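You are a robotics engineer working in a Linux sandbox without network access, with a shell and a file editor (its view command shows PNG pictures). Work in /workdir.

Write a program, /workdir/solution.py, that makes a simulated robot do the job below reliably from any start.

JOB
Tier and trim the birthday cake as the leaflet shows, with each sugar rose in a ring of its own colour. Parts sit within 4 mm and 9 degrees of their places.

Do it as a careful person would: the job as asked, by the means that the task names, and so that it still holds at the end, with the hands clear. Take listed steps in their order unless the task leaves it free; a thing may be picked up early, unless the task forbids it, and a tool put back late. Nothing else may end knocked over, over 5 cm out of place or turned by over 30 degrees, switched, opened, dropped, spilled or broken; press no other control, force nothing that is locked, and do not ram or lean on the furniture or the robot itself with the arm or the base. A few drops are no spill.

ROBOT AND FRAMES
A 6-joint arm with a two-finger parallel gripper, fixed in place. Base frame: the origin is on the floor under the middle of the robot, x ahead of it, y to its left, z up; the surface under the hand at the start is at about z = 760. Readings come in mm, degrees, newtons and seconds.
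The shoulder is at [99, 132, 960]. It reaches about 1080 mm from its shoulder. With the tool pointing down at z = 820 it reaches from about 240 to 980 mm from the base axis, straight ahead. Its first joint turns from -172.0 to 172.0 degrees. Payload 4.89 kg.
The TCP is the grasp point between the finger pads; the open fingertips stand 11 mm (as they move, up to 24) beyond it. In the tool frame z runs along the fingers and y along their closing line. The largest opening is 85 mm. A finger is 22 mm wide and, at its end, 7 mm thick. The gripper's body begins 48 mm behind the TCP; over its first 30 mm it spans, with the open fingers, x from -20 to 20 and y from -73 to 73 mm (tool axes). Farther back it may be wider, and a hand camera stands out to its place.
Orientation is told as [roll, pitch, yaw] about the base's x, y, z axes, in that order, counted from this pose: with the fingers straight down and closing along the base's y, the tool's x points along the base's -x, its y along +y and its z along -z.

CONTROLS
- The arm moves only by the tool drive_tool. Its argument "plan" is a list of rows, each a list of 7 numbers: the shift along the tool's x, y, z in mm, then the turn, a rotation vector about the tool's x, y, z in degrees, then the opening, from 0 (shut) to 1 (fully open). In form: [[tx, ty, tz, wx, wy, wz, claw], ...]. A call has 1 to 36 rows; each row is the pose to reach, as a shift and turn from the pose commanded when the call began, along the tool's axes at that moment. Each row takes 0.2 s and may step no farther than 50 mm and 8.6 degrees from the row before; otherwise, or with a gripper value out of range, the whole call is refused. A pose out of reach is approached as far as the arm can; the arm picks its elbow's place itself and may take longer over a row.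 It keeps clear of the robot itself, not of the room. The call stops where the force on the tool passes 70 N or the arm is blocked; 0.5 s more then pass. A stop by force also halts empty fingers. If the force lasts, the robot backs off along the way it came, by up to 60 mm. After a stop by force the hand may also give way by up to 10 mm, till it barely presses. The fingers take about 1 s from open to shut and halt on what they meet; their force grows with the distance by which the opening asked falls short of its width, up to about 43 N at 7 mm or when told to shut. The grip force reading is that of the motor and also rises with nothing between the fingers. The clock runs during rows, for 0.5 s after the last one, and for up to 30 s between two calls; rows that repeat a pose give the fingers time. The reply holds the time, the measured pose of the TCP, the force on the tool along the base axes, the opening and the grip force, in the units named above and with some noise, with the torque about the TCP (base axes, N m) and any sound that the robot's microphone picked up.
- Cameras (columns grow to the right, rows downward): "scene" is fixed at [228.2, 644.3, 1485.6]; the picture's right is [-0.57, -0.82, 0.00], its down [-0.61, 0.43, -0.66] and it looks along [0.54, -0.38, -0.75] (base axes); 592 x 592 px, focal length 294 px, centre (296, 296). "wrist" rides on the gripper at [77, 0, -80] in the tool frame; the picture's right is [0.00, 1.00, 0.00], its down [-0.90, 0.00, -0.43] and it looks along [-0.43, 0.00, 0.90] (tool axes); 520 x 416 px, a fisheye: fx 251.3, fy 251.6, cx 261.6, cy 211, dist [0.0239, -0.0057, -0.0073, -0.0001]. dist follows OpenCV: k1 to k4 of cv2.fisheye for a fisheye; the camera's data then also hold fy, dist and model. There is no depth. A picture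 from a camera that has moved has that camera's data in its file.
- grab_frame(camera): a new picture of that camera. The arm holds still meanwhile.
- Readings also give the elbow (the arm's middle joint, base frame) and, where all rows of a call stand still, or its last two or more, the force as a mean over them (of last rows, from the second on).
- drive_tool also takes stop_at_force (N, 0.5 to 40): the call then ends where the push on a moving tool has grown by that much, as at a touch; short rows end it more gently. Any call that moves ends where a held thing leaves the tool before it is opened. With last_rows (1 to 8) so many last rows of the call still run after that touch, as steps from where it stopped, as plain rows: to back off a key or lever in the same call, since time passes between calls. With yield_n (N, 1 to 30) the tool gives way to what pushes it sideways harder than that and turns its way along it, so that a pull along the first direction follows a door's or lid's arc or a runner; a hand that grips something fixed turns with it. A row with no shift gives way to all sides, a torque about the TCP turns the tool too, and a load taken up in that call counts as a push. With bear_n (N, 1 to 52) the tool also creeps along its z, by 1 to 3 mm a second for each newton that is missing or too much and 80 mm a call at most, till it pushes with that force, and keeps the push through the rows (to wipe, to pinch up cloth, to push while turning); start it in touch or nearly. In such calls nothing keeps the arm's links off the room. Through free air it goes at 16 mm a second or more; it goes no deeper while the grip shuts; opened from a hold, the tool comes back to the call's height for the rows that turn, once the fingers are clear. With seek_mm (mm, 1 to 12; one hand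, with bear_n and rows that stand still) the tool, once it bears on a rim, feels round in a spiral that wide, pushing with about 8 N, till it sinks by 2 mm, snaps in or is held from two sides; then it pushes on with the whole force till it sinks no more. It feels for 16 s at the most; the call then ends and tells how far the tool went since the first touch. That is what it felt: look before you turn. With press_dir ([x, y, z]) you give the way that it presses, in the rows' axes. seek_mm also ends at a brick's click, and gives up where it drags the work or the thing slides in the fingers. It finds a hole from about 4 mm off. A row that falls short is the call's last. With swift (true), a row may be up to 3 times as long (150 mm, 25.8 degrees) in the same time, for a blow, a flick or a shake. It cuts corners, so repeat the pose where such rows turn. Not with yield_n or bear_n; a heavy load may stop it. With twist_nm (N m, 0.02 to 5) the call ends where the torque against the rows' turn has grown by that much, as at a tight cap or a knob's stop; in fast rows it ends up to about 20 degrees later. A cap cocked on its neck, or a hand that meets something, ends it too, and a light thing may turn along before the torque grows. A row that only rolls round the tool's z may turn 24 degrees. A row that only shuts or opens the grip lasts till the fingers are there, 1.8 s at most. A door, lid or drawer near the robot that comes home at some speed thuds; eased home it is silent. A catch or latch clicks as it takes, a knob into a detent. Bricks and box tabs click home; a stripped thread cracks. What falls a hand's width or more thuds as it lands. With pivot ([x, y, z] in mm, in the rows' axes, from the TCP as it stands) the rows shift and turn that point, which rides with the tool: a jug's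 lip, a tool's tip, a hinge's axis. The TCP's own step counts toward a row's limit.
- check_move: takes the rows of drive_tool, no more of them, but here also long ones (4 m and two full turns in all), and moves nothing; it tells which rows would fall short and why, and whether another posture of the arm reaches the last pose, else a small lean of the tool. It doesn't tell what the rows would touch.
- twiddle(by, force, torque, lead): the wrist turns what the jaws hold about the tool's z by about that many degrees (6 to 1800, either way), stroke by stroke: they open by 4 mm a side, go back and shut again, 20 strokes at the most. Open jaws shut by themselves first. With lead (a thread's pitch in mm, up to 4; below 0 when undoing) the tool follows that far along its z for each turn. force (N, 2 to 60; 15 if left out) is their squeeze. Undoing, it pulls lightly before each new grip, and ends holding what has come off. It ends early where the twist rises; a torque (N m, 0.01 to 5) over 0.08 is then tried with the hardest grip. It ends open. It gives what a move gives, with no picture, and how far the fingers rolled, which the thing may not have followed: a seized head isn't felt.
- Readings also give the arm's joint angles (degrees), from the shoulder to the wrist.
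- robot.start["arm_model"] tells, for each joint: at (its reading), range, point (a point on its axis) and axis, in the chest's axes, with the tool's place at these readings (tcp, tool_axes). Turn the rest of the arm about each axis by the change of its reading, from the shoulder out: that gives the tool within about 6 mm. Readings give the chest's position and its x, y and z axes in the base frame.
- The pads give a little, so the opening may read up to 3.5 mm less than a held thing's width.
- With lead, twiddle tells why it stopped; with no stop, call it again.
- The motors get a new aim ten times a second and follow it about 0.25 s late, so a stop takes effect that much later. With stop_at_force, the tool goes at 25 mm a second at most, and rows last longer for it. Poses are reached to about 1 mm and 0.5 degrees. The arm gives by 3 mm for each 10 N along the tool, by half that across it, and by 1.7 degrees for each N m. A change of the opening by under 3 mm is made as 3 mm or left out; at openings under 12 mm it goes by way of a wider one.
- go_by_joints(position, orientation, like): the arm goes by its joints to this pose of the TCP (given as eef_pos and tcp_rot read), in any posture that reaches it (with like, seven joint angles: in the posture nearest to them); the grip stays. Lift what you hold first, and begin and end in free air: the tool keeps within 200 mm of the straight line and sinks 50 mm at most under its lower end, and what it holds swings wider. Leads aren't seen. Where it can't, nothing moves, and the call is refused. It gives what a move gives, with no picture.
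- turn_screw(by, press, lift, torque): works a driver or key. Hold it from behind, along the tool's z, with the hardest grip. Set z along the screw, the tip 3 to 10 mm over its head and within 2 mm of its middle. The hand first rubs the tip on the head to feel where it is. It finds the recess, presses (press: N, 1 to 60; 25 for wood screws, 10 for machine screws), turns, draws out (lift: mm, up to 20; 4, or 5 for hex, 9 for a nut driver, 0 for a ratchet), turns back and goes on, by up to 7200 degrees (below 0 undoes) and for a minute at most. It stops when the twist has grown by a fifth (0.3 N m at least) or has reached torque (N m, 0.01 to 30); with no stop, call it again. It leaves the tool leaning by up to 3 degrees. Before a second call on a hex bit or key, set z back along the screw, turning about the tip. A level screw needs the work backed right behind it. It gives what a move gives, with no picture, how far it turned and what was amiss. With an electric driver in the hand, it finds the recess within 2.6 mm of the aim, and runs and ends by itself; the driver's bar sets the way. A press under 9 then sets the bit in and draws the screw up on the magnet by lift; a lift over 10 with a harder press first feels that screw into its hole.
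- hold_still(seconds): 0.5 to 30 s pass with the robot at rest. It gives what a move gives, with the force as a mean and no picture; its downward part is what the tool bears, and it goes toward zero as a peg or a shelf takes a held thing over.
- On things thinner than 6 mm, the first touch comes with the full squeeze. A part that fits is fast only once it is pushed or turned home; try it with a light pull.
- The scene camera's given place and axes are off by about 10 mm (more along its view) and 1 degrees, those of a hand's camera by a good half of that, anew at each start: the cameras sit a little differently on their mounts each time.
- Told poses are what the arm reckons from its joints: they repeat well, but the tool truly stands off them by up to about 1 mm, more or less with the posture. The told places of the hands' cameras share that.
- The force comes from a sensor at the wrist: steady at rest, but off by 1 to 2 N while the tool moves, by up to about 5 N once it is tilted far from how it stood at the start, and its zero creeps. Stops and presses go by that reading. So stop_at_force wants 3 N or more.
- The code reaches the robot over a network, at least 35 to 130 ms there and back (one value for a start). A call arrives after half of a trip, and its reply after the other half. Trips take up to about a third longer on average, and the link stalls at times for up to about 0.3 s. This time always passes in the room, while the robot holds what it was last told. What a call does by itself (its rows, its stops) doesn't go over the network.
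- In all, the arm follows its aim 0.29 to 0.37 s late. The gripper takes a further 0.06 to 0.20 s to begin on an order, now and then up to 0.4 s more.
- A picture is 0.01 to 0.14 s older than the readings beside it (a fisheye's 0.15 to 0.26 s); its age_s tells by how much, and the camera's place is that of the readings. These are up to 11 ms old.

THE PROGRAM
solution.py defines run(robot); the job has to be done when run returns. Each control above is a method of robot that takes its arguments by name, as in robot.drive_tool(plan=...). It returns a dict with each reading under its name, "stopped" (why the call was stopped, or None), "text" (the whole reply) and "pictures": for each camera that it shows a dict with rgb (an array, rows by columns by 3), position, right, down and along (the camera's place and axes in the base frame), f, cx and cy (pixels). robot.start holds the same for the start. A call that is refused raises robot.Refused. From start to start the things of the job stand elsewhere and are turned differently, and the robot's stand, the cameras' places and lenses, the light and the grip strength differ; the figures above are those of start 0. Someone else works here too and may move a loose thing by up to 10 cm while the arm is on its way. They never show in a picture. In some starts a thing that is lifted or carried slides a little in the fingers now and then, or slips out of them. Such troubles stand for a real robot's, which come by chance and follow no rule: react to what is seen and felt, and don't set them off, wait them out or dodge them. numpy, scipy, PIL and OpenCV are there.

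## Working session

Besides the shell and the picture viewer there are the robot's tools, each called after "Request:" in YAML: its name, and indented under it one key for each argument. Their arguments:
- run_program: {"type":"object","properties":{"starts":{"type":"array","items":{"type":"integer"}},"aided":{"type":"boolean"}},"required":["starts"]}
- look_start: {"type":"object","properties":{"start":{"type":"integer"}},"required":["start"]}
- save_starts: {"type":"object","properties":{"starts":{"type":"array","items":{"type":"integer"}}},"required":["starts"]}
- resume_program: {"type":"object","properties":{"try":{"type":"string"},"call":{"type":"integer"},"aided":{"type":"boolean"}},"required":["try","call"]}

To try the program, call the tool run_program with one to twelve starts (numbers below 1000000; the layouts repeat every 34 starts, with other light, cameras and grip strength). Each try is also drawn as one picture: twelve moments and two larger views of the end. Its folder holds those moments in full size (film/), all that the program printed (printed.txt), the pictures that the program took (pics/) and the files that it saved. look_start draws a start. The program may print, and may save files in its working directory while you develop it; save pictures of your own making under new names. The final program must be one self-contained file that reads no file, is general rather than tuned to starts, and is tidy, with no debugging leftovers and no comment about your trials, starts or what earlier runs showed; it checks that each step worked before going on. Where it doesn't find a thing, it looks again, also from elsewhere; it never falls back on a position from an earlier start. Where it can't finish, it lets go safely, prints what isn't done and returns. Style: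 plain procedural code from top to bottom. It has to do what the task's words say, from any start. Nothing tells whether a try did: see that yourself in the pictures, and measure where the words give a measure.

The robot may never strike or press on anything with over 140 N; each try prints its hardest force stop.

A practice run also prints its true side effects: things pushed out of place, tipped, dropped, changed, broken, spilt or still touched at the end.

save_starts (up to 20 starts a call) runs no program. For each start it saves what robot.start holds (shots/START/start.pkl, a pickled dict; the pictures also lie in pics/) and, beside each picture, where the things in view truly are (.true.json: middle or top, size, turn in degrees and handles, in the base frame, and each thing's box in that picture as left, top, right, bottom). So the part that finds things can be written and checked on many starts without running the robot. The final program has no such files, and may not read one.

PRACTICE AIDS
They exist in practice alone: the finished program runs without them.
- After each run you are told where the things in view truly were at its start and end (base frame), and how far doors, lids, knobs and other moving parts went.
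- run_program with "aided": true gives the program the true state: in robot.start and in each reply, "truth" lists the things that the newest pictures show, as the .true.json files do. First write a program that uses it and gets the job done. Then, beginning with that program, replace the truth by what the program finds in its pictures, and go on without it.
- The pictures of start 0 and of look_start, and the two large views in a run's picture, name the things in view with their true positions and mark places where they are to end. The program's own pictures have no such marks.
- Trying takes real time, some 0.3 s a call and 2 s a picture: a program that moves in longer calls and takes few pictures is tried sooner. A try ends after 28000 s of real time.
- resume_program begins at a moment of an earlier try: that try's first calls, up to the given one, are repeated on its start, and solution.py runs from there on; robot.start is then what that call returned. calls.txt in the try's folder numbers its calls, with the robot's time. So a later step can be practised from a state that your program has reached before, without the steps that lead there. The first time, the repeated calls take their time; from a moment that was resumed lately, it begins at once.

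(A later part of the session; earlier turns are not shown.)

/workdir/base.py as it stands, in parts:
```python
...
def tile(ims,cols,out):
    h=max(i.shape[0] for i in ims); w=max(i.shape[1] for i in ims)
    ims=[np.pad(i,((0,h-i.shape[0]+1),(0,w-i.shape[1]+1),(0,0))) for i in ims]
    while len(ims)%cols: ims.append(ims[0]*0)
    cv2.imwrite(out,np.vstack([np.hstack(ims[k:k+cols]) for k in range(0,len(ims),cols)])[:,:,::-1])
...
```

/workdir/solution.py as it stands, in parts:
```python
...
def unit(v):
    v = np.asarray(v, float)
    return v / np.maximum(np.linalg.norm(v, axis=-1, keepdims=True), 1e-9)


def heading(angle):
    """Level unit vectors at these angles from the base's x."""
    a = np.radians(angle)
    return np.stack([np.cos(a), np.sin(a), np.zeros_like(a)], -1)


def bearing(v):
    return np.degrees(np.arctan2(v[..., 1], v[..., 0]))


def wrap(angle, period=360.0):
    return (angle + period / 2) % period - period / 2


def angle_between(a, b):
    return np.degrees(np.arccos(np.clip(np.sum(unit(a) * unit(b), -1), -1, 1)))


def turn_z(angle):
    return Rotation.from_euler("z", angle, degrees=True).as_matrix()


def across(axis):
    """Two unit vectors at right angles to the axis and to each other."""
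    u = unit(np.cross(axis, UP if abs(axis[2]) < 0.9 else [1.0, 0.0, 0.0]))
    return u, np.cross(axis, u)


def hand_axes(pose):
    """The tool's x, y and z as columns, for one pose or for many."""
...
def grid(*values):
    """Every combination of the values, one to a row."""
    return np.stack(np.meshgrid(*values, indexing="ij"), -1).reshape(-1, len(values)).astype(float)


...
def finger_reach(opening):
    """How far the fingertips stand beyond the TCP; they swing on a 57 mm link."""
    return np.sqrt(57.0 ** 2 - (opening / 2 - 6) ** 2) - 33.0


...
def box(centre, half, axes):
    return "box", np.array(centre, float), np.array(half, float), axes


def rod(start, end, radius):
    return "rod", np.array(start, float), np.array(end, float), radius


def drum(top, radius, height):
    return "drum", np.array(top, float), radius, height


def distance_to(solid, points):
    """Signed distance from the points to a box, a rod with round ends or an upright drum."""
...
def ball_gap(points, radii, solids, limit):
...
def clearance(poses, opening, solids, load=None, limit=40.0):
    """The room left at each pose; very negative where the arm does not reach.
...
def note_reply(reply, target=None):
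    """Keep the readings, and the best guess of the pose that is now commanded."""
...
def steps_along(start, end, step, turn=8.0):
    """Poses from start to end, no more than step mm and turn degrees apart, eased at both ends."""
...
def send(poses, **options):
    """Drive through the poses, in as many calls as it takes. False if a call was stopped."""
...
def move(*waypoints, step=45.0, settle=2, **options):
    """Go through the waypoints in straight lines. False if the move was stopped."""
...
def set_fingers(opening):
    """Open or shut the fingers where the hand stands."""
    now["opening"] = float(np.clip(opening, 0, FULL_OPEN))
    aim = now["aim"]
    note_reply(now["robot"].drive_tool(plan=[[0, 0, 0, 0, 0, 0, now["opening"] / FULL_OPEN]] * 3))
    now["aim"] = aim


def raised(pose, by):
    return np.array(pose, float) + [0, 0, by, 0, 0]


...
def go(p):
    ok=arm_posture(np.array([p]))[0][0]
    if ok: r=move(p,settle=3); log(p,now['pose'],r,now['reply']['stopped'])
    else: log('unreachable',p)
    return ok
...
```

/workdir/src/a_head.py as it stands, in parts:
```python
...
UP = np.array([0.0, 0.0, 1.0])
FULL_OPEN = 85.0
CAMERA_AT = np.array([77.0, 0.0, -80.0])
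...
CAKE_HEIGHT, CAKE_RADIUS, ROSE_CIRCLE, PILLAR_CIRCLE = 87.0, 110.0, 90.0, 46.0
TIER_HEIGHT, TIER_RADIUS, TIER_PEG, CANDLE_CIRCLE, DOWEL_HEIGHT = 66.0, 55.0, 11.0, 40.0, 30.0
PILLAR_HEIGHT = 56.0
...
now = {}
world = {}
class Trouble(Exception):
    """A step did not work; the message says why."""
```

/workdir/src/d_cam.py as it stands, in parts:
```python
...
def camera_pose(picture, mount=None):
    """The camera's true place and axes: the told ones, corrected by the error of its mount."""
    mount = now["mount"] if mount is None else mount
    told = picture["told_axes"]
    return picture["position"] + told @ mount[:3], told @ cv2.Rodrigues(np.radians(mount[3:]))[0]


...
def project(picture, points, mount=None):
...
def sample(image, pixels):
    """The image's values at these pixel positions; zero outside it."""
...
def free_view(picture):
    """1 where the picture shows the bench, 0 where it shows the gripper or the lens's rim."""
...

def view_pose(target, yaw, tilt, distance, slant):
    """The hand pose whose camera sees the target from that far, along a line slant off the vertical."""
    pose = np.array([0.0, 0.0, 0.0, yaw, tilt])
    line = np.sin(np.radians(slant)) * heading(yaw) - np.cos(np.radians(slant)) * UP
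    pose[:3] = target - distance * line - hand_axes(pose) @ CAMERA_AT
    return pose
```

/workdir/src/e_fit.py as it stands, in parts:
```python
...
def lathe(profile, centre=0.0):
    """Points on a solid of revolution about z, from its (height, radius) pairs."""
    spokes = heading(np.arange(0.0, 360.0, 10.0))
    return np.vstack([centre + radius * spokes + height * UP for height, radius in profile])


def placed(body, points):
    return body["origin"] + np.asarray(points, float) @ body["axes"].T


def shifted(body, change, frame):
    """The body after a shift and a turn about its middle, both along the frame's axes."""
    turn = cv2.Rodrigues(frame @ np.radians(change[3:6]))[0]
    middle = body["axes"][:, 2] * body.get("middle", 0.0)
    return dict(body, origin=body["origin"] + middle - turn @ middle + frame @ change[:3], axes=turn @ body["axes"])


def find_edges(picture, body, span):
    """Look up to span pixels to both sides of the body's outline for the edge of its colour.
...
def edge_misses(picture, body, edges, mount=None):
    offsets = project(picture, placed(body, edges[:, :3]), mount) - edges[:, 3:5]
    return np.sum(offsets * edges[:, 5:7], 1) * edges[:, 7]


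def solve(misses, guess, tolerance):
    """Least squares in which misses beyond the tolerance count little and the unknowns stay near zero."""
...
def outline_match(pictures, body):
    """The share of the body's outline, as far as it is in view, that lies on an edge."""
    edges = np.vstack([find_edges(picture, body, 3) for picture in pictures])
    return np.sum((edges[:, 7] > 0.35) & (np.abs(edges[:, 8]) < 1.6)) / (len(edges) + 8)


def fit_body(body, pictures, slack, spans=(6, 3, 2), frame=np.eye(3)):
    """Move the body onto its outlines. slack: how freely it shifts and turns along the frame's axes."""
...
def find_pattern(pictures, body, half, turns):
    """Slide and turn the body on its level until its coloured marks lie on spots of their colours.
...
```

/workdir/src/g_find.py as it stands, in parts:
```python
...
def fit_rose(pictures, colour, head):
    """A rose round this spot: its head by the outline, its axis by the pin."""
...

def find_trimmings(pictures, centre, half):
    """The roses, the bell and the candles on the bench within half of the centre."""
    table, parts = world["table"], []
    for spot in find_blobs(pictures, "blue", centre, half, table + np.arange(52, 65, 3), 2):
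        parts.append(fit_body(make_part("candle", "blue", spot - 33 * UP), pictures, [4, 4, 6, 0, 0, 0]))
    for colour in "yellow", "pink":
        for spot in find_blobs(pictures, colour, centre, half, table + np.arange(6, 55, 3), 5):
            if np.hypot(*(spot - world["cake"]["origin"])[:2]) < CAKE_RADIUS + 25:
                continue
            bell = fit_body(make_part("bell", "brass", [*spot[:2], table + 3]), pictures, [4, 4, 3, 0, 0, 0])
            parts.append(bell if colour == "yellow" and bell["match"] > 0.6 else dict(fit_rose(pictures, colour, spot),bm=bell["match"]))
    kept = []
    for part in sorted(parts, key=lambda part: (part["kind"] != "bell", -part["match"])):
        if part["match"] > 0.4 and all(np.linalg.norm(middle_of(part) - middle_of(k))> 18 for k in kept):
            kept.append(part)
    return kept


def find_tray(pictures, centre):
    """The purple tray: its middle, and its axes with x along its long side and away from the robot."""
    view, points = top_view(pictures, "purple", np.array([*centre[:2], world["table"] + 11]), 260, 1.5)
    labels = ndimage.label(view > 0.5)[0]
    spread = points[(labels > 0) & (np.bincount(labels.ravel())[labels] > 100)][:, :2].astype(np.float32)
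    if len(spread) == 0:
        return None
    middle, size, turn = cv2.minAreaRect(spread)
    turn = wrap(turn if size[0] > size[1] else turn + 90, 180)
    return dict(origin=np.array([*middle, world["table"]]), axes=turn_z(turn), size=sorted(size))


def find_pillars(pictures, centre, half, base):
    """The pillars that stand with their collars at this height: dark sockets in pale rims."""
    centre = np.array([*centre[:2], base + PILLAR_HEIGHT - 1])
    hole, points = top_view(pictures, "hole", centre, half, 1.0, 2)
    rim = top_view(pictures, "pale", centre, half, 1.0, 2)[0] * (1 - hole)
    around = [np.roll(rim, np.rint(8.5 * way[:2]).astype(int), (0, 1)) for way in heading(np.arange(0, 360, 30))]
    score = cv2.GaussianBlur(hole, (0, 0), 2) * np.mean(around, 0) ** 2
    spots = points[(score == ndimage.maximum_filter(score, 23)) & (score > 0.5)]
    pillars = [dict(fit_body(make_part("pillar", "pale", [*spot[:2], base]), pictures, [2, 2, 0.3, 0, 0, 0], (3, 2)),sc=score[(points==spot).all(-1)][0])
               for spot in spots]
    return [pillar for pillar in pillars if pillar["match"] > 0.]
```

```bash
cd /workdir && python - <<'E'
s=open('/workdir/src/a_head.py').read()
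s=s.replace("66.0, 55.0, 11.0, 40.0, 30.0","65.0, 55.0, 11.0, 41.1, 30.0")
open('/workdir/src/a_head.py','w').write(s)
s=open('/workdir/src/d_cam.py').read()
s=s[:s.index('\n\ndef view_pose')]
open('/workdir/src/d_cam.py','w').write(s)
s=open('/workdir/src/g_find.py').read()
s=s.replace('''dict(fit_body(make_part("pillar", "pale", [*spot[:2], base]), pictures, [2, 2, 0.3, 0, 0, 0], (3, 2)),sc=score[(points==spot).all(-1)][0])''','''fit_body(make_part("pillar", "pale", [*spot[:2], base]), pictures, [2, 2, 0.3, 0, 0, 0], (3, 2))''')
s=s.replace('(score > 0.5)]','(score > 0.55)]').replace('''if pillar["match"] > 0.]''','''if pillar["match"] > 0.35 and in_the_open(pillar)]''')
s=s.replace('dict(fit_rose(pictures, colour, spot),bm=bell["match"])','fit_rose(pictures, colour, spot)')
s=s.replace('''def find_trimmings''','''def in_the_open(part):
    """False for what seems to lie in the leaflet, the shelf or the wall."""
    return all(distance_to(solid, middle_of(part)) > 3 for solid in world["bench"])


def find_trimmings''')
s=s.replace('''        if part["match"] > 0.4 and all(np.linalg.norm(middle_of(part) - middle_of(k))> 18 for k in kept):''','''        apart = all(np.linalg.norm(middle_of(part) - middle_of(other)) > 18 for other in kept)
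        if part["match"] > 0.4 and apart and in_the_open(part):''')
s=s.replace('''    return dict(origin=np.array([*middle, world["table"]]), axes=turn_z(turn), size=sorted(size))''','''    whole = np.abs(np.sort(size) - [240, 279]).max() < 8
    return dict(origin=np.array([*middle, world["table"]]), axes=turn_z(turn)) if whole else None''')
open('/workdir/src/g_find.py','w').write(s)
E
cat > src/f_shapes.py <<'E'


# ---------------------------------------------------------------- the things' shapes

# A part's origin is where it rests on its seat; heights run from there along its axis.
#   outline: (height, radius) of what is coloured       rods: (from, to, radius) of its whole bulk
#   tip: how far it sinks as it is seated               grips: (height, width, lowest, highest for the pads)
SHAPES = {
    "rose": dict(outline=[(0, 10.5), (5, 13.3), (14.5, 13.8), (19.3, 9)], middle=9.7, tip=21.0,
                 rods=[(9.7, 9.7, 14.6), (-18, 0, 3.2)], grips=[(9.7, 27.2, -99, 99), (-12, 6.3, -99, -2)]),
    "bell": dict(outline=[(0, 19), (2, 19), (37, 14), (42, 11.5), (50.5, 2)], middle=24.0, tip=DOWEL_HEIGHT,
                 rods=[(14, 34, 14.5), (1, 1, 19), (44, 48, 4)], grips=[(27, 28.4, 9, 99)]),
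    "candle": dict(outline=[(7, 5.5), (20, 5.5), (33, 5.5), (46, 5.5), (59, 5.5)], middle=33.0, tip=18.0,
                   rods=[(4, 58, 6), (3.5, 3.5, 7.5), (-16, 0, 2.5)], grips=[(44, 10.8, 10, 99)]),
    "pillar": dict(outline=[(45, 12), (55.5, 12)], middle=50.0, tip=49.0,
                   rods=[(8, 48, 12.5), (-43, 0, 6)], grips=[(46, 23.3, 8, 99)]),
    "tier": dict(outline=[(0, 8), (DOWEL_HEIGHT, 8)], middle=0.0, tip=TIER_PEG,
                 rods=[(0, 24, 8)], grips=[(16, 16.0, 2, 99)]),
}


def make_part(kind, colour, origin, axis=UP):
    shape = SHAPES[kind]
    pieces = [(colour, lathe(shape["outline"]))]
    if kind == "pillar":
        pieces.append(("hole", lathe([(PILLAR_HEIGHT - 1.4, 5.2)])))
    return dict(kind=kind, colour=colour, origin=np.array(origin, float), middle=shape["middle"],
                axes=np.column_stack([*across(axis), axis]), pieces=pieces)


def middle_of(part):
    return placed(part, part["middle"] * UP)


def make_cake(origin):
    """The top of the bottom tier: its rings, yellow and pink in turn."""
    rings = [("pink ring" if k % 2 else "yellow ring", lathe([(0, 9.9)], ROSE_CIRCLE * heading(45.0 * k)))
             for k in range(8)]
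    return dict(origin=np.array(origin, float), axes=np.eye(3), pieces=rings)


def make_tier(origin):
    """The top of the top tier: its blue rings, which lie in line with its pegs."""
    rings = [("blue ring", lathe([(0, 8.1)], CANDLE_CIRCLE * heading(45.0 + 90 * k))) for k in range(4)]
    return dict(kind="tier", colour="white", origin=np.array(origin, float), middle=0.0, axes=np.eye(3), pieces=rings)


def make_seats():
    """Every place that the leaflet shows, on the bottom tier ("cake") or on the top tier."""
    def seat(kind, colour, base, offset, mark=None):
        marks = [(mark[0], lathe([(0, mark[1])], offset))] if mark else []
        return dict(kind=kind, colour=colour, base=base, offset=offset, marks=marks, filled=False)

    seats = [seat("tier", "white", "cake", (PILLAR_HEIGHT + TIER_HEIGHT - TIER_PEG) * UP),
             seat("bell", "brass", "tier", 0 * UP)]
    for angle in 0.0, 90.0, 180.0, 270.0:
        straight, slanting = heading(angle), heading(angle + 45)
        seats += [seat("rose", "pink", "cake", ROSE_CIRCLE * slanting, ("pink ring", 9.9)),
                  seat("rose", "yellow", "cake", ROSE_CIRCLE * straight, ("yellow ring", 9.9)),
                  seat("pillar", "pale", "cake", PILLAR_CIRCLE * slanting, ("hole", 6.3)),
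                  seat("candle", "blue", "tier", CANDLE_CIRCLE * slanting, ("blue ring", 8.1))]
    return seats


def seat_place(seat):
    return placed(world[seat["base"]], seat["offset"])


def seated_part(seat):
    return make_part(seat["kind"], seat["colour"], seat_place(seat))


def bench_solids(middle):
    """The bench round the middle of its cake place: top, wall, shelf, shutter, leaflet; and the robot's stand."""
    def block(low, high):
        return box(middle + (np.array(low) + high) / 2, (np.array(high) - low) / 2, np.eye(3))

    slope = Rotation.from_euler("y", -61, degrees=True).as_matrix()
    return [block([-200, -1500, -300], [400, 520, 0]), block([380, -1500, 0], [500, 900, 900]),
            block([305, -1500, 175], [400, 900, 225]), block([305, -1500, 330], [400, 900, 900]),
            box(middle + [172, 0, 0] + slope @ [150, 0, -80], [158, 218, 82], slope),
            drum([30, 0, 1050], 130, 1000)]


def part_solids(part):
    solids = [rod(placed(part, low * UP), placed(part, high * UP), radius)
              for low, high, radius in SHAPES[part["kind"]]["rods"]]
    if part["kind"] == "tier":
        solids += [drum(part["origin"], TIER_RADIUS + 2, TIER_HEIGHT), drum(part["origin"] - 42 * UP, 69, 23)]
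    return solids


def obstacles(skip=None):
    """Everything known on the bench as solids, but for the part to skip."""
    top = world["cake"]["origin"]
    solids = world["bench"] + [drum(top, CAKE_RADIUS + 2, CAKE_HEIGHT), drum(top - 68 * UP, 130, 19)]
    if world["tray"]:
        tray = world["tray"]
        floor_and_blocks = [([0, 0, 2], [139, 120, 2]), ([-67, 0, 15], [45.5, 100, 15]), ([95.5, 0, 13], [18.5, 100, 13])]
        rims = [([side * 138, 0, 6], [2, 120, 6]) for side in (-1, 1)] + [([0, side * 118, 6], [140, 2, 6]) for side in (-1, 1)]
        solids += [box(placed(tray, centre), half, tray["axes"]) for centre, half in floor_and_blocks + rims]
    solids += world["rack"]
    seated = [seated_part(seat) for seat in world["seats"] if seat["filled"]]
    for part in world["parts"] + seated:
        if part is not skip:
            solids += part_solids(part)
    return solids
E
cat > src/h_travel.py <<'E'


# ---------------------------------------------------------------- getting about

def load_balls():
    """The held part as balls in the tool frame."""
    held = now["held"]
    if held is None:
        return None
    balls = [[0, 0, height, radius] for low, high, radius in SHAPES[held["kind"]]["rods"]
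             for height in np.linspace(low, high, 1 + int((high - low) / 7))]
    if held["kind"] == "tier":
        balls += [[*(46 * way[:2]), height, radius] for way in heading(np.arange(0.0, 360.0, 30.0))
                  for height, radius in ((-12, 14), (-44, 22))]
    balls = np.array(balls, float)
    return np.column_stack([placed(held, balls[:, :3]), balls[:, 3]])


def routes(start, goal):
    """Ways from start to goal, the quickest first: straight, over the top, drawn back toward the robot."""
    found = [[goal]]
    for lift, back in grid([0, 35, 70, 110, 160, 220, 300], [0, 70, 150]):
        height = min(start[2], goal[2]) + lift
        rise, fall = [np.array([*(pose[:2] - back * unit(pose[:2])), max(height, pose[2]), *pose[3:]])
                      for pose in (start, goal)]
        half = (rise + fall) / 2
        easy = np.array([*(unit(half[:2]) * np.clip(np.hypot(*half[:2]), 520, 700)), half[2], half[3], 0])
        found += [[rise, goal], [fall, goal], [rise, fall, goal], [rise, easy, fall, goal]]

    def rows(route):
        legs = np.diff([start] + route, axis=0)
        return np.sum(np.maximum(np.linalg.norm(legs[:, :3], axis=1) / 45, np.hypot(*legs[:, 3:].T) / 7.6) + 1)

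    return sorted(found, key=rows)


def travel(goal, step=45.0, settle=3):
    """Go to the pose by a way that keeps the arm, the hand and what it holds clear of everything."""
    start, solids, load = now["pose"], obstacles(), load_balls()
    opening = max(now["opening"], now["width"])
    at_start, at_goal = clearance([start, goal], opening, solids, load)
    for route in routes(start, goal):
        poses = np.vstack([steps_along(a, b, 12.0, 4.0) for a, b in zip([start] + route, route)])
        from_start, to_goal = (np.linalg.norm((poses - end) * [1, 1, 1, 2, 2], axis=1) for end in (start, goal))
        needed = np.minimum(20, np.minimum(at_start + 0.25 * from_start, at_goal + 0.25 * to_goal) - 3)
        if at_goal > 0 and np.all(clearance(poses, opening, solids, load) >= needed):
            if not move(*route, step=step, settle=settle):
                raise Trouble(f"a move ended early ({now['reply']['stopped']})")
            return
    raise Trouble("there is no clear way")


def look_at(target, count=1, distance=210.0, slants=(0, 20, 40), earlier=()):
    """Pictures of the target from that many sides, all well apart from the earlier ones."""
    if now["held"] is None:
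        now["opening"] = FULL_OPEN
    yaw, slant, offset, reach = grid(np.arange(-165, 190, 15), slants, [20, 32], [distance, 1.25 * distance]).T
    sights = np.sin(np.radians(slant))[:, None] * heading(yaw) - np.cos(np.radians(slant))[:, None] * UP
    poses = np.column_stack([target - reach[:, None] * sights, yaw, slant - offset + 8])
    poses[:, :3] -= hand_axes(poses) @ CAMERA_AT
    solids = obstacles()
    lines = target - np.arange(35.0, 200.0, 10.0)[:, None] * sights[:, None]
    merit = 0.3 * np.minimum(ball_gap(lines, np.zeros(lines.shape[1]), solids, 12.0), 12) - (reach - distance) / 25
    merit[clearance(poses, now["opening"], solids, load_balls()) < 24] = -np.inf
    pictures = list(earlier)
    for _ in range(count + 3):
        apart = np.min([angle_between(sights, target - camera_pose(p)[0]) for p in pictures] + [45 + 0 * yaw], 0)
        effort = np.linalg.norm((poses - now["pose"]) / [200, 200, 200, 45, 45], axis=1)
        best = np.argmax(merit + apart / 4 - effort)
        if len(pictures) == count + len(earlier) or merit[best] == -np.inf:
            break
        merit[best] = -np.inf
        try:
            travel(poses[best])
        except Trouble:
            if now["reply"]["stopped"]:
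                raise
            continue
        pictures.append(take_picture())
    if len(pictures) == len(earlier):
        raise Trouble("there is no place to look from")
    return pictures
E
cat > src/i_survey.py <<'E'


# ---------------------------------------------------------------- keeping track of the bench

def find_cake():
    """Look over the bench from high up, in front of the robot and to both sides, for the ring of rings."""
    table = now["position"][2] - 285
    for angle, radius in (25, 610), (25, 520), (-5, 580), (50, 600), (-35, 580):
        if not move([*(radius * heading(angle)[:2]), table + 370, np.clip(angle, -20, 20) - 20, -8], settle=3):
            break
        picture = take_picture()
        pixels = picture["rgb"].reshape(-1, 3)
        low, high = np.percentile(pixels.min(1), [90, 96])
        now["white"] = np.median(pixels[(pixels.min(1) >= low) & (pixels.min(1) <= high)], 0)
        guess = make_cake([*now["position"][:2], table + CAKE_HEIGHT])
        cake = fit_body(find_pattern([picture], guess, 300, range(-45, 45, 3)), [picture], [5, 5, 10, 0, 0, 2])
        if cake["match"] > 0.7 and len(find_edges(picture, cake, 2)) > 200:
            now["white"] = np.median(sample(picture["rgb"], project(picture, lathe([(0, 68)], cake["origin"]))), 0)
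            return cake
    raise Trouble("the bottom tier is not to be seen")


def note_bench(cake):
    table = cake["origin"][2] - CAKE_HEIGHT
    world.update(cake=cake, table=table, middle=np.array([*cake["origin"][:2], table]))
    world["bench"] = bench_solids(world["middle"])


def calibrate():
    """Find how the hand camera sits on its mount from several views of the cake's rings."""
    cake = world["cake"]
    pictures = look_at(cake["origin"], 2, 215, (0, 10))
    pictures = look_at(cake["origin"], 4, 215, (-20, 25, 42), pictures)
    seen = [(p, fit_body(find_pattern([p], cake, 34, range(-6, 7, 2)), [p], [5, 5, 10, 1, 1, 2])) for p in pictures]
    seen = [(picture, find_edges(picture, body, 2)) for picture, body in seen if body["match"] > 0.7]
    slack = np.array([20, 20, 20, 0, 0, 5, 10, 10, 10, 1, 1, 1])

    def misses(guess):
        moved = shifted(cake, (guess * slack)[:6], np.eye(3))
        return np.concatenate([edge_misses(picture, moved, edges, (guess * slack)[6:]) for picture, edges in seen])

    if len(seen) < 4:
        raise Trouble("the cake's rings were seen from too few sides")
    best = solve(misses, solve(misses, np.zeros(12), 20.0), 0.5)
    if np.median(np.abs(misses(best))) > 0.5:
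        raise Trouble("the views of the cake do not agree")
    now["mount"] = (best * slack)[6:]
    note_bench(shifted(cake, (best * slack)[:6], np.eye(3)))


def with_marks(name, body):
    """A tier with all that shows its place: empty rings and holes, and the parts seated on it."""
    pieces = []
    for seat in world["seats"]:
        if seat["base"] == name and seat["filled"] and seat["kind"] in ("rose", "candle"):
            pieces += make_part(seat["kind"], seat["colour"], 0 * UP)["pieces"]
            pieces[-1] = pieces[-1][0], pieces[-1][1] + seat["offset"]
        elif seat["base"] == name and not seat["filled"]:
            pieces += seat["marks"]
    return dict(body, pieces=pieces)


def locate(name, pictures):
    """Measure anew where the bottom tier ("cake") or the seated top tier stands."""
    slack = [3, 3, 0, 0, 0, 2]
    body = fit_body(with_marks(name, world[name]), pictures, slack)
    if body["match"] < 0.55:
        body = fit_body(with_marks(name, find_pattern(pictures, world[name], 130, range(-44, 45, 4))), pictures, slack)
    log("locate", name, body["origin"] - world[name]["origin"], body["match"])
    if body["match"] < 0.45:
        raise Trouble(f"the {name} is not where it was")
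    world[name] = dict(body, pieces=world[name]["pieces"])


def note_parts(found, pictures, kinds):
    """Put newly found parts on the list, and strike off those that the pictures show to be gone."""
    kept = []
    for part in world["parts"]:
        middle = middle_of(part)
        replaced = any(np.linalg.norm(middle_of(new) - middle) < 20 for new in found)
        in_view = sum(sample(free_view(picture), project(picture, middle[None]))[0] > 0.9
                      and np.linalg.norm(camera_pose(picture)[0] - middle) < 330 for picture in pictures)
        gone = in_view >= 2 and outline_match(pictures, part) < 0.2
        if part["kind"] not in kinds or not (replaced or gone):
            kept.append(part)
    world["parts"] = kept + found


def survey_trimmings():
    """Look over the right of the bench for the tray, the roses, the bell and the candles."""
    pictures = []
    for offset, slants in ([-90, -330, 15], (0,)), ([130, -330, 15], (20,)), ([-90, -330, 15], (25,)), ([130, -330, 15], (25,)):
        pictures = look_at(world["middle"] + offset, 1, 280, slants, pictures)
    centre = world["middle"] + [40, -340, 0]
    for _ in range(3):
        world["tray"] = find_tray(pictures, centre) or world["tray"]
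        if world["tray"]:
            return note_parts(find_trimmings(pictures, centre, 260), pictures, ("rose", "bell", "candle"))
        pictures = look_at(centre, 1, 320, (0, 20), pictures)
    raise Trouble("the tray of trimmings is not to be seen")


def find_loose_tier(pictures, centre, half):
    guess = make_tier([*centre[:2], world["table"] + TIER_HEIGHT + 4])
    tier = fit_body(find_pattern(pictures, guess, half, range(-45, 45, 5)), pictures, [5, 5, 2, 2, 2, 5])
    return [tier] if tier["match"] > 0.7 and in_the_open(tier) else []


def survey_pillars_and_tier():
    """Look over the left of the bench for the pillars in their rack and for the top tier."""
    centre = world["middle"] + [20, 300, 90]
    pictures = look_at(centre, 2, 270, (10, 30, 45))
    found = find_pillars(pictures, centre, 190, world["table"] + 56)
    if len(found) >= 3 and not world["rack"]:
        spots = np.array([pillar["origin"] for pillar in found])
        axes = turn_z(bearing(np.linalg.svd(spots - spots.mean(0))[2][0]))
        world["rack"] = [box(spots.mean(0) - 37 * UP, [110 + 28 * (4 - len(found)), 21, 19], axes)]
    note_parts(found + find_loose_tier(pictures, centre, 220), pictures, ("pillar", "tier"))


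def survey(kind):
    return survey_pillars_and_tier() if kind in ("pillar", "tier") else survey_trimmings()


def look_closely(part):
    """The part as measured from close by, or the like of it nearby if it has been moved."""
    kind, colour = part["kind"], part["colour"]
    for _ in range(3):
        centre, pictures = middle_of(part), []
        for count in 2, 1, 1:
            pictures = look_at(centre, count, 200, (0, 20, 40, 50) if kind == "pillar" else (0, 20, 40), pictures)
            if kind == "pillar":
                note_parts(find_pillars(pictures, centre, 120, world["table"] + 56), pictures, ("pillar",))
            elif kind == "tier":
                note_parts(find_loose_tier(pictures, centre, 130), pictures, ("tier",))
            else:
                note_parts(find_trimmings(pictures, centre, 120), pictures, ("rose", "bell", "candle"))
            like = [other for other in loose(kind, colour) if np.linalg.norm(middle_of(other) - centre) < 150]
            near = min(like, key=lambda other: np.linalg.norm(middle_of(other) - centre), default=None)
            if near is None or near is part:
                continue
            if np.linalg.norm(middle_of(near) - centre) > 30:
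                break
            upright = near["axes"][2, 2] > 0.99
            if upright or len(pictures) > 3 or len(pictures) > 2 and near.get("pin", 1) > 0.4:
                return near, pictures
        if near is None or near is part:
            break
        part = near
    world["parts"] = [other for other in world["parts"] if other is not part]
    raise Trouble(f"the {kind} is not where it was")


def loose(kind, colour):
    return [part for part in world["parts"] if (part["kind"], part["colour"]) == (kind, colour)]
E
cat > src/j_plan.py <<'E'


# ---------------------------------------------------------------- choosing a grip

YAWS = np.arange(-165.0, 200.0, 15.0)
PLAY = 11.0     # how much wider than a part the fingers stand when they go round it
HOVER = 50.0


def turns_of(yaw, period):
    """The yaws in the wrist's range that differ from this one by whole periods."""
    yaws = wrap(yaw, period) + period * np.arange(-4, 5)
    return yaws[(yaws > -180) & (yaws < 215)]


def shaft_room(poses, opening, solids, heights):
    """The least room that the hand has on its way straight down to each pose."""
    room = clearance(poses, opening, solids, limit=12.0)
    for height in heights:
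        clear = room > 0
        if clear.any():
            above = clearance(poses[clear] + [0, 0, height, 0, 0], opening, solids, limit=25.0)
            room[clear] = np.minimum(room[clear], above - min(height / 4, 8))
    return room


def list_grips(part):
    """The ways to take the part with room to spare, the best first.

    Each holds the hand's pose, the part as it will sit in the tool frame, and "slant":
    the hand's tilt at which the part then stands upright.
    """
    kind, axis, solids, grips = part["kind"], part["axes"][:, 2], obstacles(part), []
    if kind == "tier":
        yaws = turns_of(bearing(part["axes"][:, 0]), 90)
    else:
        yaws = YAWS if abs(axis[2]) > 0.99 else turns_of(bearing(axis), 180)
    tilts = np.arange(-70, 50, 5) if len(yaws) < 12 else np.arange(-60, 50, 10)
    depths = [5, 7, 10] if kind == "rose" else [6, 9, 12, 16]
    for rank, (height, width, lowest, highest) in enumerate(SHAPES[kind]["grips"]):
        yaw, tilt, aside, depth = grid(yaws, tilts, [-5, 0, 5], depths).T
        poses = np.column_stack([0 * yaw, 0 * yaw, 0 * yaw, yaw, tilt])
        axes, tip = hand_axes(poses), finger_reach(width)
        touch = np.column_stack([aside, 0 * aside, tip - depth])
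        poses[:, :3] = placed(part, height * UP) - np.einsum("nij,nj->ni", axes, touch)
        corners = poses[:, None, :3] + grid([-11, 11], [0], [tip, tip - 37]) @ axes.transpose(0, 2, 1)
        along = (corners - part["origin"]) @ axis
        slant = wrap(tilt - np.degrees(np.arctan2(-heading(yaw) @ axis, axis[2])))
        fits = (along.min(1) > lowest) & (along.max(1) < highest) & ((np.abs(slant) < 45) | (axis[2] < 0.9))
        room = np.full(len(poses), -1.0)
        room[fits] = shaft_room(poses[fits], width + PLAY, solids, (8, 20, 35, HOVER))
        merit = (np.minimum(room, 4.5) + 0.25 * depth - 0.12 * np.abs(aside) - 0.012 * np.abs(tilt) - 2.5 * rank
                 - 0.004 * np.abs(yaw - now["pose"][3]))
        for k in np.flatnonzero(room > 0.8):
            grips.append(dict(pose=poses[k], width=width, slant=slant[k], merit=merit[k], room=room[k]))
    return sorted(grips, key=lambda grip: -grip["merit"])


def in_tool(part, position, axes):
    """The part's place in the frame of a tool that stands so."""
    return dict(part, origin=(part["origin"] - position) @ axes, axes=axes.T @ part["axes"])


def in_base(held, position, axes):
    return dict(held, origin=position + axes @ held["origin"], axes=axes @ held["axes"])


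def putting_poses(held, place, yaws, lean=0.0):
    """The hand's poses that bring the held part's origin to the place, leaning so far from upright."""
    slant = np.degrees(np.arctan2(-held["axes"][0, 2], -held["axes"][2, 2]))
    poses = np.column_stack([np.zeros((len(yaws), 3)), yaws, np.full(len(yaws), wrap(slant + lean))])
    poses[:, :3] = place - hand_axes(poses) @ held["origin"]
    return poses


def plan_seating(held, width, seats, solids):
    """The best seat for the held part, the hand's yaw there and how far above it to let go."""
    best = None
    for seat in seats:
        yaws = YAWS
        if held["kind"] == "tier":
            twist = bearing(hand_axes([0, 0, 0, 0, putting_poses(held, UP, [0])[0, 4]]) @ held["axes"][:, 0])
            yaws = turns_of(bearing(world["cake"]["axes"][:, 0]) - twist, 90)
        for drop in 1.5, 3.5, 5.5:
            poses = putting_poses(held, seat_place(seat) + drop * UP, yaws)
            room = shaft_room(poses, width + PLAY, solids, (8, 20, 35, HOVER + 15))
            merit = (np.minimum(room, 4) + np.minimum(clearance(poses + [0, 0, 15, 0, 0], width, solids), 25) / 10
                     - 0.7 * drop - 0.008 * np.abs(yaws - now["pose"][3]) - 100 * (room < 1.5))
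            if room[merit.argmax()] >= 1.5 and (best is None or merit.max() > best["merit"]):
                best = dict(seat=seat, yaw=yaws[merit.argmax()], drop=drop, merit=merit.max())
    return best


def plan_laying(held, width, solids):
    """A pose that lays the held part on its side on the free bench, such that it can be taken up well."""
    spots = world["middle"] + grid([-60, 20], [-530, -600], [0])
    spot = spots[np.argmax(ball_gap(spots[:, None] + 45 * UP, np.zeros(1), solids[len(world["bench"]):], 80.0))]
    radius = max(radius for _, _, radius in SHAPES[held["kind"]]["rods"])
    best = None
    for lean, drop in grid([-90, 90], [0, 2.5, 5]):
        poses = putting_poses(held, spot + (radius + drop) * UP, YAWS, lean)
        room = shaft_room(poses, width + PLAY, solids, (10, HOVER))
        for swing in -20, 20:
            again = np.column_stack([np.tile(spot + 35 * UP, (len(YAWS), 1)),
                                     wrap(YAWS + 90 + lean) + swing, np.full(len(YAWS), -45.0)])
            room[clearance(again, 40, solids) < 8] = -1
        merit = np.minimum(room, 3) - 0.6 * drop - 0.005 * np.abs(YAWS - now["pose"][3]) - 100 * (room < 1)
        if room[merit.argmax()] >= 1 and (best is None or merit.max() > best["merit"]):
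            best = dict(pose=poses[merit.argmax()], drop=drop, merit=merit.max())
    return best


def choose_grip(part, seats):
    """The best grip from which the part goes straight into a seat, else one to lay it down with."""
    grips, solids = list_grips(part), obstacles(part)
    for direct in True, False:
        choices, tried = [], set()
        liked = 0 if part["kind"] in ("tier", "bell") else 20
        ranked = sorted(grips, key=lambda grip: direct * 0.025 * abs(grip["slant"] - liked) - grip["merit"])
        for grip in ranked:
            held = in_tool(part, grip["pose"][:3], hand_axes(grip["pose"]))
            key = (round(grip["slant"]), *np.round(held["origin"]))
            lying_tilt = abs(abs(grip["slant"]) - 90)
            if key in tried or len(choices) >= 5 or len(tried) > 40 or (abs(grip["slant"]) if direct else lying_tilt) > 66:
                continue
            tried.add(key)
            plan = plan_seating(held, grip["width"], seats, solids) if direct else plan_laying(held, grip["width"], solids)
            if plan and (not direct or grip["width"] > 8):
                choices.append((grip["merit"] + 0.5 * plan["merit"] - direct * 0.025 * abs(grip["slant"] - liked), grip))
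        if choices:
            return dict(max(choices, key=lambda choice: choice[0])[1], direct=direct)
    raise Trouble(f"there is no room to grip the {part['kind']}")
E
cat > src/k_handle.py <<'E'


# ---------------------------------------------------------------- taking and putting

def feel_down(goal, step, force=4.0):
    """Go to the pose slowly. False if the hand or its part touched something on the way."""
    arrived = move(goal, step=step, settle=2, stop_at_force=force)
    check_hold()
    return arrived


def check_hold():
    held = now["held"]
    if held is not None and now["width"] < held["width"] - 3.5:
        raise Trouble(f"the {held['kind']} slipped out")


def squeeze_dowel():
    """Close on the top tier's soft dowel just hard enough to carry it."""
    asked = 12.0
    for _ in range(4):
        set_fingers(asked)
        note_reply(now["robot"].hold_still(seconds=0.6))
        force = now["reply"]["gripper_force"]
        log("squeeze", asked, force, now["width"])
        if 5.0 <= force <= 8.5:
            return
        asked += np.clip((force - 6.5) / 3, -1, 1)
        set_fingers(22)
    set_fingers(asked)


def pick_up(part, grip, pictures):
    """Come down on the part, make sure that it is still there, grip it and lift it."""
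    pose = grip["pose"].copy()
    now["opening"] = grip["width"] + PLAY
    travel(raised(pose, HOVER))
    picture = take_picture()
    again = fit_body(part, pictures + [picture, picture], [1.5, 1.5, 1, 0, 0, 0], (3, 2))
    log("hover", outline_match([picture], part), outline_match([picture], again), len(find_edges(picture, again, 3)), again["origin"] - part["origin"])
    if len(find_edges(picture, again, 3)) > 12 and outline_match([picture], again) < 0.2:
        raise Trouble(f"the {part['kind']} has been moved")
    pose[:3] += again["origin"] - part["origin"]
    if not (move(raised(pose, 34), settle=0) and feel_down(pose, 4.0)):
        move(raised(now["pose"], 40))
        raise Trouble(f"the fingers met something beside the {part['kind']}")
    if part["kind"] == "tier":
        squeeze_dowel()
    else:
        set_fingers(grip["width"] - 8)
    log("grip", now["width"], now["reply"]["gripper_force"], now["position"] - pose[:3])
    if abs(now["width"] - grip["width"]) > (4.5 if part["kind"] == "tier" else 2.5):
        set_fingers(grip["width"] + PLAY)
        move(raised(now["pose"], HOVER))
        raise Trouble(f"the fingers did not close on the {part['kind']}")
    held = in_tool(again, now["position"], now["axes"])
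    held["origin"] = held["origin"] - [0, placed(held, SHAPES[part["kind"]]["grips"][0][0] * UP)[1], 0]
    now["held"] = dict(held, width=now["width"])
    world["parts"] = [other for other in world["parts"] if other is not part]
    move(raised(pose, 10), raised(pose, HOVER), step=8.0)
    check_hold()
    dev_hand("lifted")


def let_go():
    """Open the fingers a little and draw the hand straight up."""
    part = in_base(now["held"], now["position"], now["axes"])
    width, now["held"] = max(now["held"]["width"], 16 * (part["kind"] == "tier")), None
    set_fingers(width + PLAY)
    move(raised(now["pose"], HOVER), step=14.0)
    return part


def lay_down():
    """Lay the held part on its side on the free bench."""
    plan = plan_laying(now["held"], now["held"]["width"], obstacles())
    if plan is None:
        raise Trouble("there is no place to lay the part down")
    log("lay", plan["pose"], plan["drop"])
    travel(raised(plan["pose"], 30))
    check_hold()
    feel_down(raised(plan["pose"], -1.5), 2.5)
    world["parts"].append(let_go())


def seat_pose(plan, height):
    return putting_poses(now["held"], seat_place(plan["seat"]) + height * UP, [plan["yaw"]])[0]


def insert(plan):
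    """Lower the held part into its seat by feel. False if it does not find the way in."""
    tip = SHAPES[now["held"]["kind"]]["tip"]
    ahead, resting = heading(plan["yaw"]), now["force"]
    for offset in 0, 3, -3, 6, -6:
        shift = np.array([*(offset * ahead), 0, 0])
        move(seat_pose(plan, tip + 5) + shift, step=8.0)
        for _ in range(4):
            height = now["position"][2] - seat_pose(plan, 0)[2]
            poses = list(steps_along(now["pose"], seat_pose(plan, min(height, tip - 8)) + shift, 1.6))
            poses += list(steps_along(poses[-1], seat_pose(plan, plan["drop"]) + shift, 3.0))
            arrived = send(poses + poses[-1:] * 2, stop_at_force=4.0)
            check_hold()
            height, push = now["position"][2] - seat_pose(plan, 0)[2], now["force"] - resting
            log("insert", offset, arrived, height, push, now["reply"]["stopped"])
            if arrived or height < plan["drop"] + 2:
                return True
            if height > tip - 3 or np.hypot(*push[:2]) < 1:
                break
            shift[:2] += 0.7 * unit(push[:2])
        if height < tip - 9:
            return True
        move(raised(now["pose"], tip + 5 - height), step=5.0)
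    return False


def check_seat(seat):
    """Look whether the part sits in its seat, and note where its tier now stands."""
    base, pictures = seat["base"], []
    seat["filled"] = True
    for _ in range(2):
        target = (seat_place(seat) + 2 * world[base]["origin"]) / 3
        pictures = look_at(target, 1, 225, (25, 35), pictures)
        locate(base, pictures)
        expected = seated_part(seat)
        part = fit_body(expected, pictures, [1, 1, 3, 0, 0, 0], (4, 2))
        log("seated", part["origin"] - expected["origin"], part["match"])
        if part["match"] > 0.5 and np.linalg.norm(part["origin"] - expected["origin"]) < 2.5:
            return
    seat["filled"] = False
    raise Trouble(f"the {seat['kind']} does not sit in its place")


def seat_held_part(seats):
    held = now["held"]
    plan = plan_seating(held, held["width"], seats, obstacles())
    if plan is None:
        raise Trouble(f"there is no room to seat the {held['kind']}")
    log("seat", seat_pose(plan, 0), plan["drop"])
    travel(seat_pose(plan, SHAPES[held["kind"]]["tip"] + 16), step=20.0 if held["kind"] == "tier" else 35.0)
    check_hold()
    dev_hand("over")
    if held["kind"] == "tier":
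        move(seat_pose(plan, TIER_PEG + 5), step=5.0)
        arrived = feel_down(seat_pose(plan, 1), 1.6, 3.0)
        log("tier down", arrived, now["position"][2] - seat_pose(plan, 0)[2])
        let_go()
        plan["seat"]["filled"] = True
        guess = dict(make_tier(seat_place(plan["seat"])), axes=world["cake"]["axes"])
        pictures = look_at(guess["origin"], 2, 200, (10, 35))
        world["tier"] = fit_body(guess, pictures, [3, 3, 3, 2, 2, 3])
        log("tier", world["tier"]["origin"] - guess["origin"], world["tier"]["match"], angle_between(world["tier"]["axes"][:, 2], UP))
        return
    if not insert(plan):
        raise Trouble(f"the {held['kind']} does not go into its seat")
    let_go()
    check_seat(plan["seat"])
E
cat > src/z_job.py <<'E'


# ---------------------------------------------------------------- the job

STEPS = [("rose", "pink", "pink roses"), ("rose", "yellow", "yellow roses"), ("pillar", "pale", "pillars"),
         ("tier", "white", "top tier"), ("bell", "brass", "bell"), ("candle", "blue", "candles")]


def empty_seats(kind, colour):
    return [seat for seat in world["seats"] if (seat["kind"], seat["colour"]) == (kind, colour) and not seat["filled"]]


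def fetch_one(kind, colour):
    """Bring one part a stage nearer to its seat: into it, or onto its side on the free bench."""
    if not loose(kind, colour):
        survey(kind)
    if not loose(kind, colour):
        raise Trouble(f"no more {kind} is to be seen")
    part, pictures = look_closely(min(loose(kind, colour), key=lambda part: part["axes"][2, 2]))
    grip = choose_grip(part, empty_seats(kind, colour))
    log("==", kind, colour, part["origin"] - world["middle"], part["axes"][:, 2].round(2).tolist(), part["match"], part.get("pin"), "grip", grip["pose"][3:], grip["width"], grip["slant"], grip["room"], grip["direct"])
    pick_up(part, grip, pictures)
    if grip["direct"]:
        seat_held_part(empty_seats(kind, colour))
    else:
        lay_down()


def recover():
    """After a mishap: get the hand empty and clear."""
    held = now["held"]
    if held is not None and now["width"] < held["width"] - 3.5:
        now["held"] = None
    if now["held"] is not None:
        lay_down()


def do_step(kind, colour):
    setbacks = 0
    while empty_seats(kind, colour):
        try:
            fetch_one(kind, colour)
        except Trouble as trouble:
            print(f"Setback: {trouble}.")
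            log("SETBACK", str(trouble)); dev_hand("setback")
            setbacks += 1
            if setbacks > 3:
                raise
            recover()


def run(robot):
    now.update(robot=robot, opening=FULL_OPEN, held=None, mount=np.zeros(6),
               shoulder=np.array(robot.start["chest position"]) + [60, 0, 0])
    world.update(tray=None, rack=[], parts=[], seats=make_seats())
    note_reply(robot.start)
    try:
        note_bench(find_cake())
        calibrate()
        log("calibrated", now["mount"], world["cake"]["origin"])
        survey_trimmings()
        log("survey", [part["kind"][0] + part["colour"][0] for part in world["parts"]])
        for kind, colour, _ in STEPS:
            do_step(kind, colour)
    except Trouble as trouble:
        print(f"Stopped: {trouble}.")
    missing = [name for kind, colour, name in STEPS if empty_seats(kind, colour)]
    print("Not done: " + ", ".join(missing) + "." if missing else "The cake is tiered and trimmed.")
E
cat > dev.py <<'E'


import pickle, time
def log(*a):
    with open('log.txt','a') as f: print('%.0f'%now['reply']['t'],*[np.round(x,1).tolist() if isinstance(x,np.ndarray) else round(float(x),2) if isinstance(x,(float,np.floating)) else x for x in a],file=f)
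_count=[0]; _seen={}
def take_picture():
    r=now['robot'].grab_frame(camera='wrist'); picture=dict(r['pictures']['wrist'])
    left, _, right = np.linalg.svd(np.column_stack([picture["right"], picture["down"], picture["along"]]))
    picture.update(told_axes=left @ right, hand=(now["position"], now["axes"]), width=now["width"])
    _count[0]+=1
    pickle.dump(dict(picture,truth=r.get('truth'),pose=now['pose'],mount=now['mount'],white=now.get('white'),held=now['held'],t=now['reply']['t'],cake=world.get('cake')),open('p%03d.pkl'%_count[0],'wb'))
    log('  pic',_count[0],now['pose'].round())
    now['truth']=r.get('truth')
    return picture
def dev_hand(tag):
    take_picture(); held=now['held']
    if held is None or not now['truth']: return
    ch={'rose':-0.6,'bell':25.3,'candle':21.0,'pillar':3.5,'tier':-17}[held['kind']]
    b=in_base(held,now['position'],now['axes']); c=placed(b,ch*UP)
    T=[t for t in now['truth'] if held['kind'] in t['name']]
    if not T: return log('HAND',tag,'not in truth')
    t=min(T,key=lambda t:np.linalg.norm(c-t['centre']))
    log('HAND',tag,held['kind'],'tool off',(t['centre']-c)@now['axes'],'tilt',angle_between(b['axes'][:,2],UP),t['tilt'],'w',now['width'],now['reply']['gripper_force'])
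E
cat > build.sh <<'E'
#!/bin/sh
cat src/*.py dev.py "$@" > solution.py && python -c "import ast;ast.parse(open('solution.py').read())"
E
chmod +x build.sh && ./build.sh && python - <<'E'
import pickle
d=pickle.load(open('/workdir/shots/0/start.pkl','rb')); print([k for k in d], d['chest position'], d['eef_pos'])
for s in range(24):
    d=pickle.load(open(f'/workdir/shots/{s}/start.pkl','rb')); print(d['eef_pos'],d['chest position'][2],end=' ')
E
```

```text
['stopped', 'text', 't', 'eef_pos', 'tcp_rot', 'ft_force', 'ft_torque', 'grip_width', 'gripper_force', 'joint angles', 'elbow', 'chest position', 'chest axes', 'pictures', 'arm_model'] [0.0, 0.2, 960.0] [641.3, -30.3, 1045.3]
[641.3, -30.3, 1045.3] 960.0 [508.8, 259.8, 1082.9] 960.1 [525.7, 358.0, 1069.6] 959.9 [464.6, -196.3, 1119.2] 960.1 [277.4, 390.2, 1041.1] 960.0 [369.6, 330.6, 1056.9] 959.8 [435.8, -156.7, 1094.0] 959.9 [386.2, -312.3, 1057.9] 960.1 [236.7, 395.3, 1046.6] 960.2 [524.6, -197.6, 1130.3] 959.9 [526.9, 156.7, 1132.1] 959.9 [508.4, -391.1, 1066.6] 960.0 [530.7, 181.4, 1080.8] 960.0 [225.6, 470.8, 1112.8] 959.9 [559.9, 31.4, 1056.6] 959.9 [633.8, 71.8, 1045.2] 960.1 [520.7, 238.5, 1118.2] 959.9 [542.9, 138.1, 1040.6] 959.9 [260.5, 397.2, 1100.9] 960.0 [424.9, 457.6, 1113.7] 960.0 [379.3, 447.4, 1106.5] 960.1 [554.7, -79.2, 1105.3] 960.0 [455.2, -239.6, 1090.0] 960.0 [526.2, 79.8, 1121.8] 959.9 
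```

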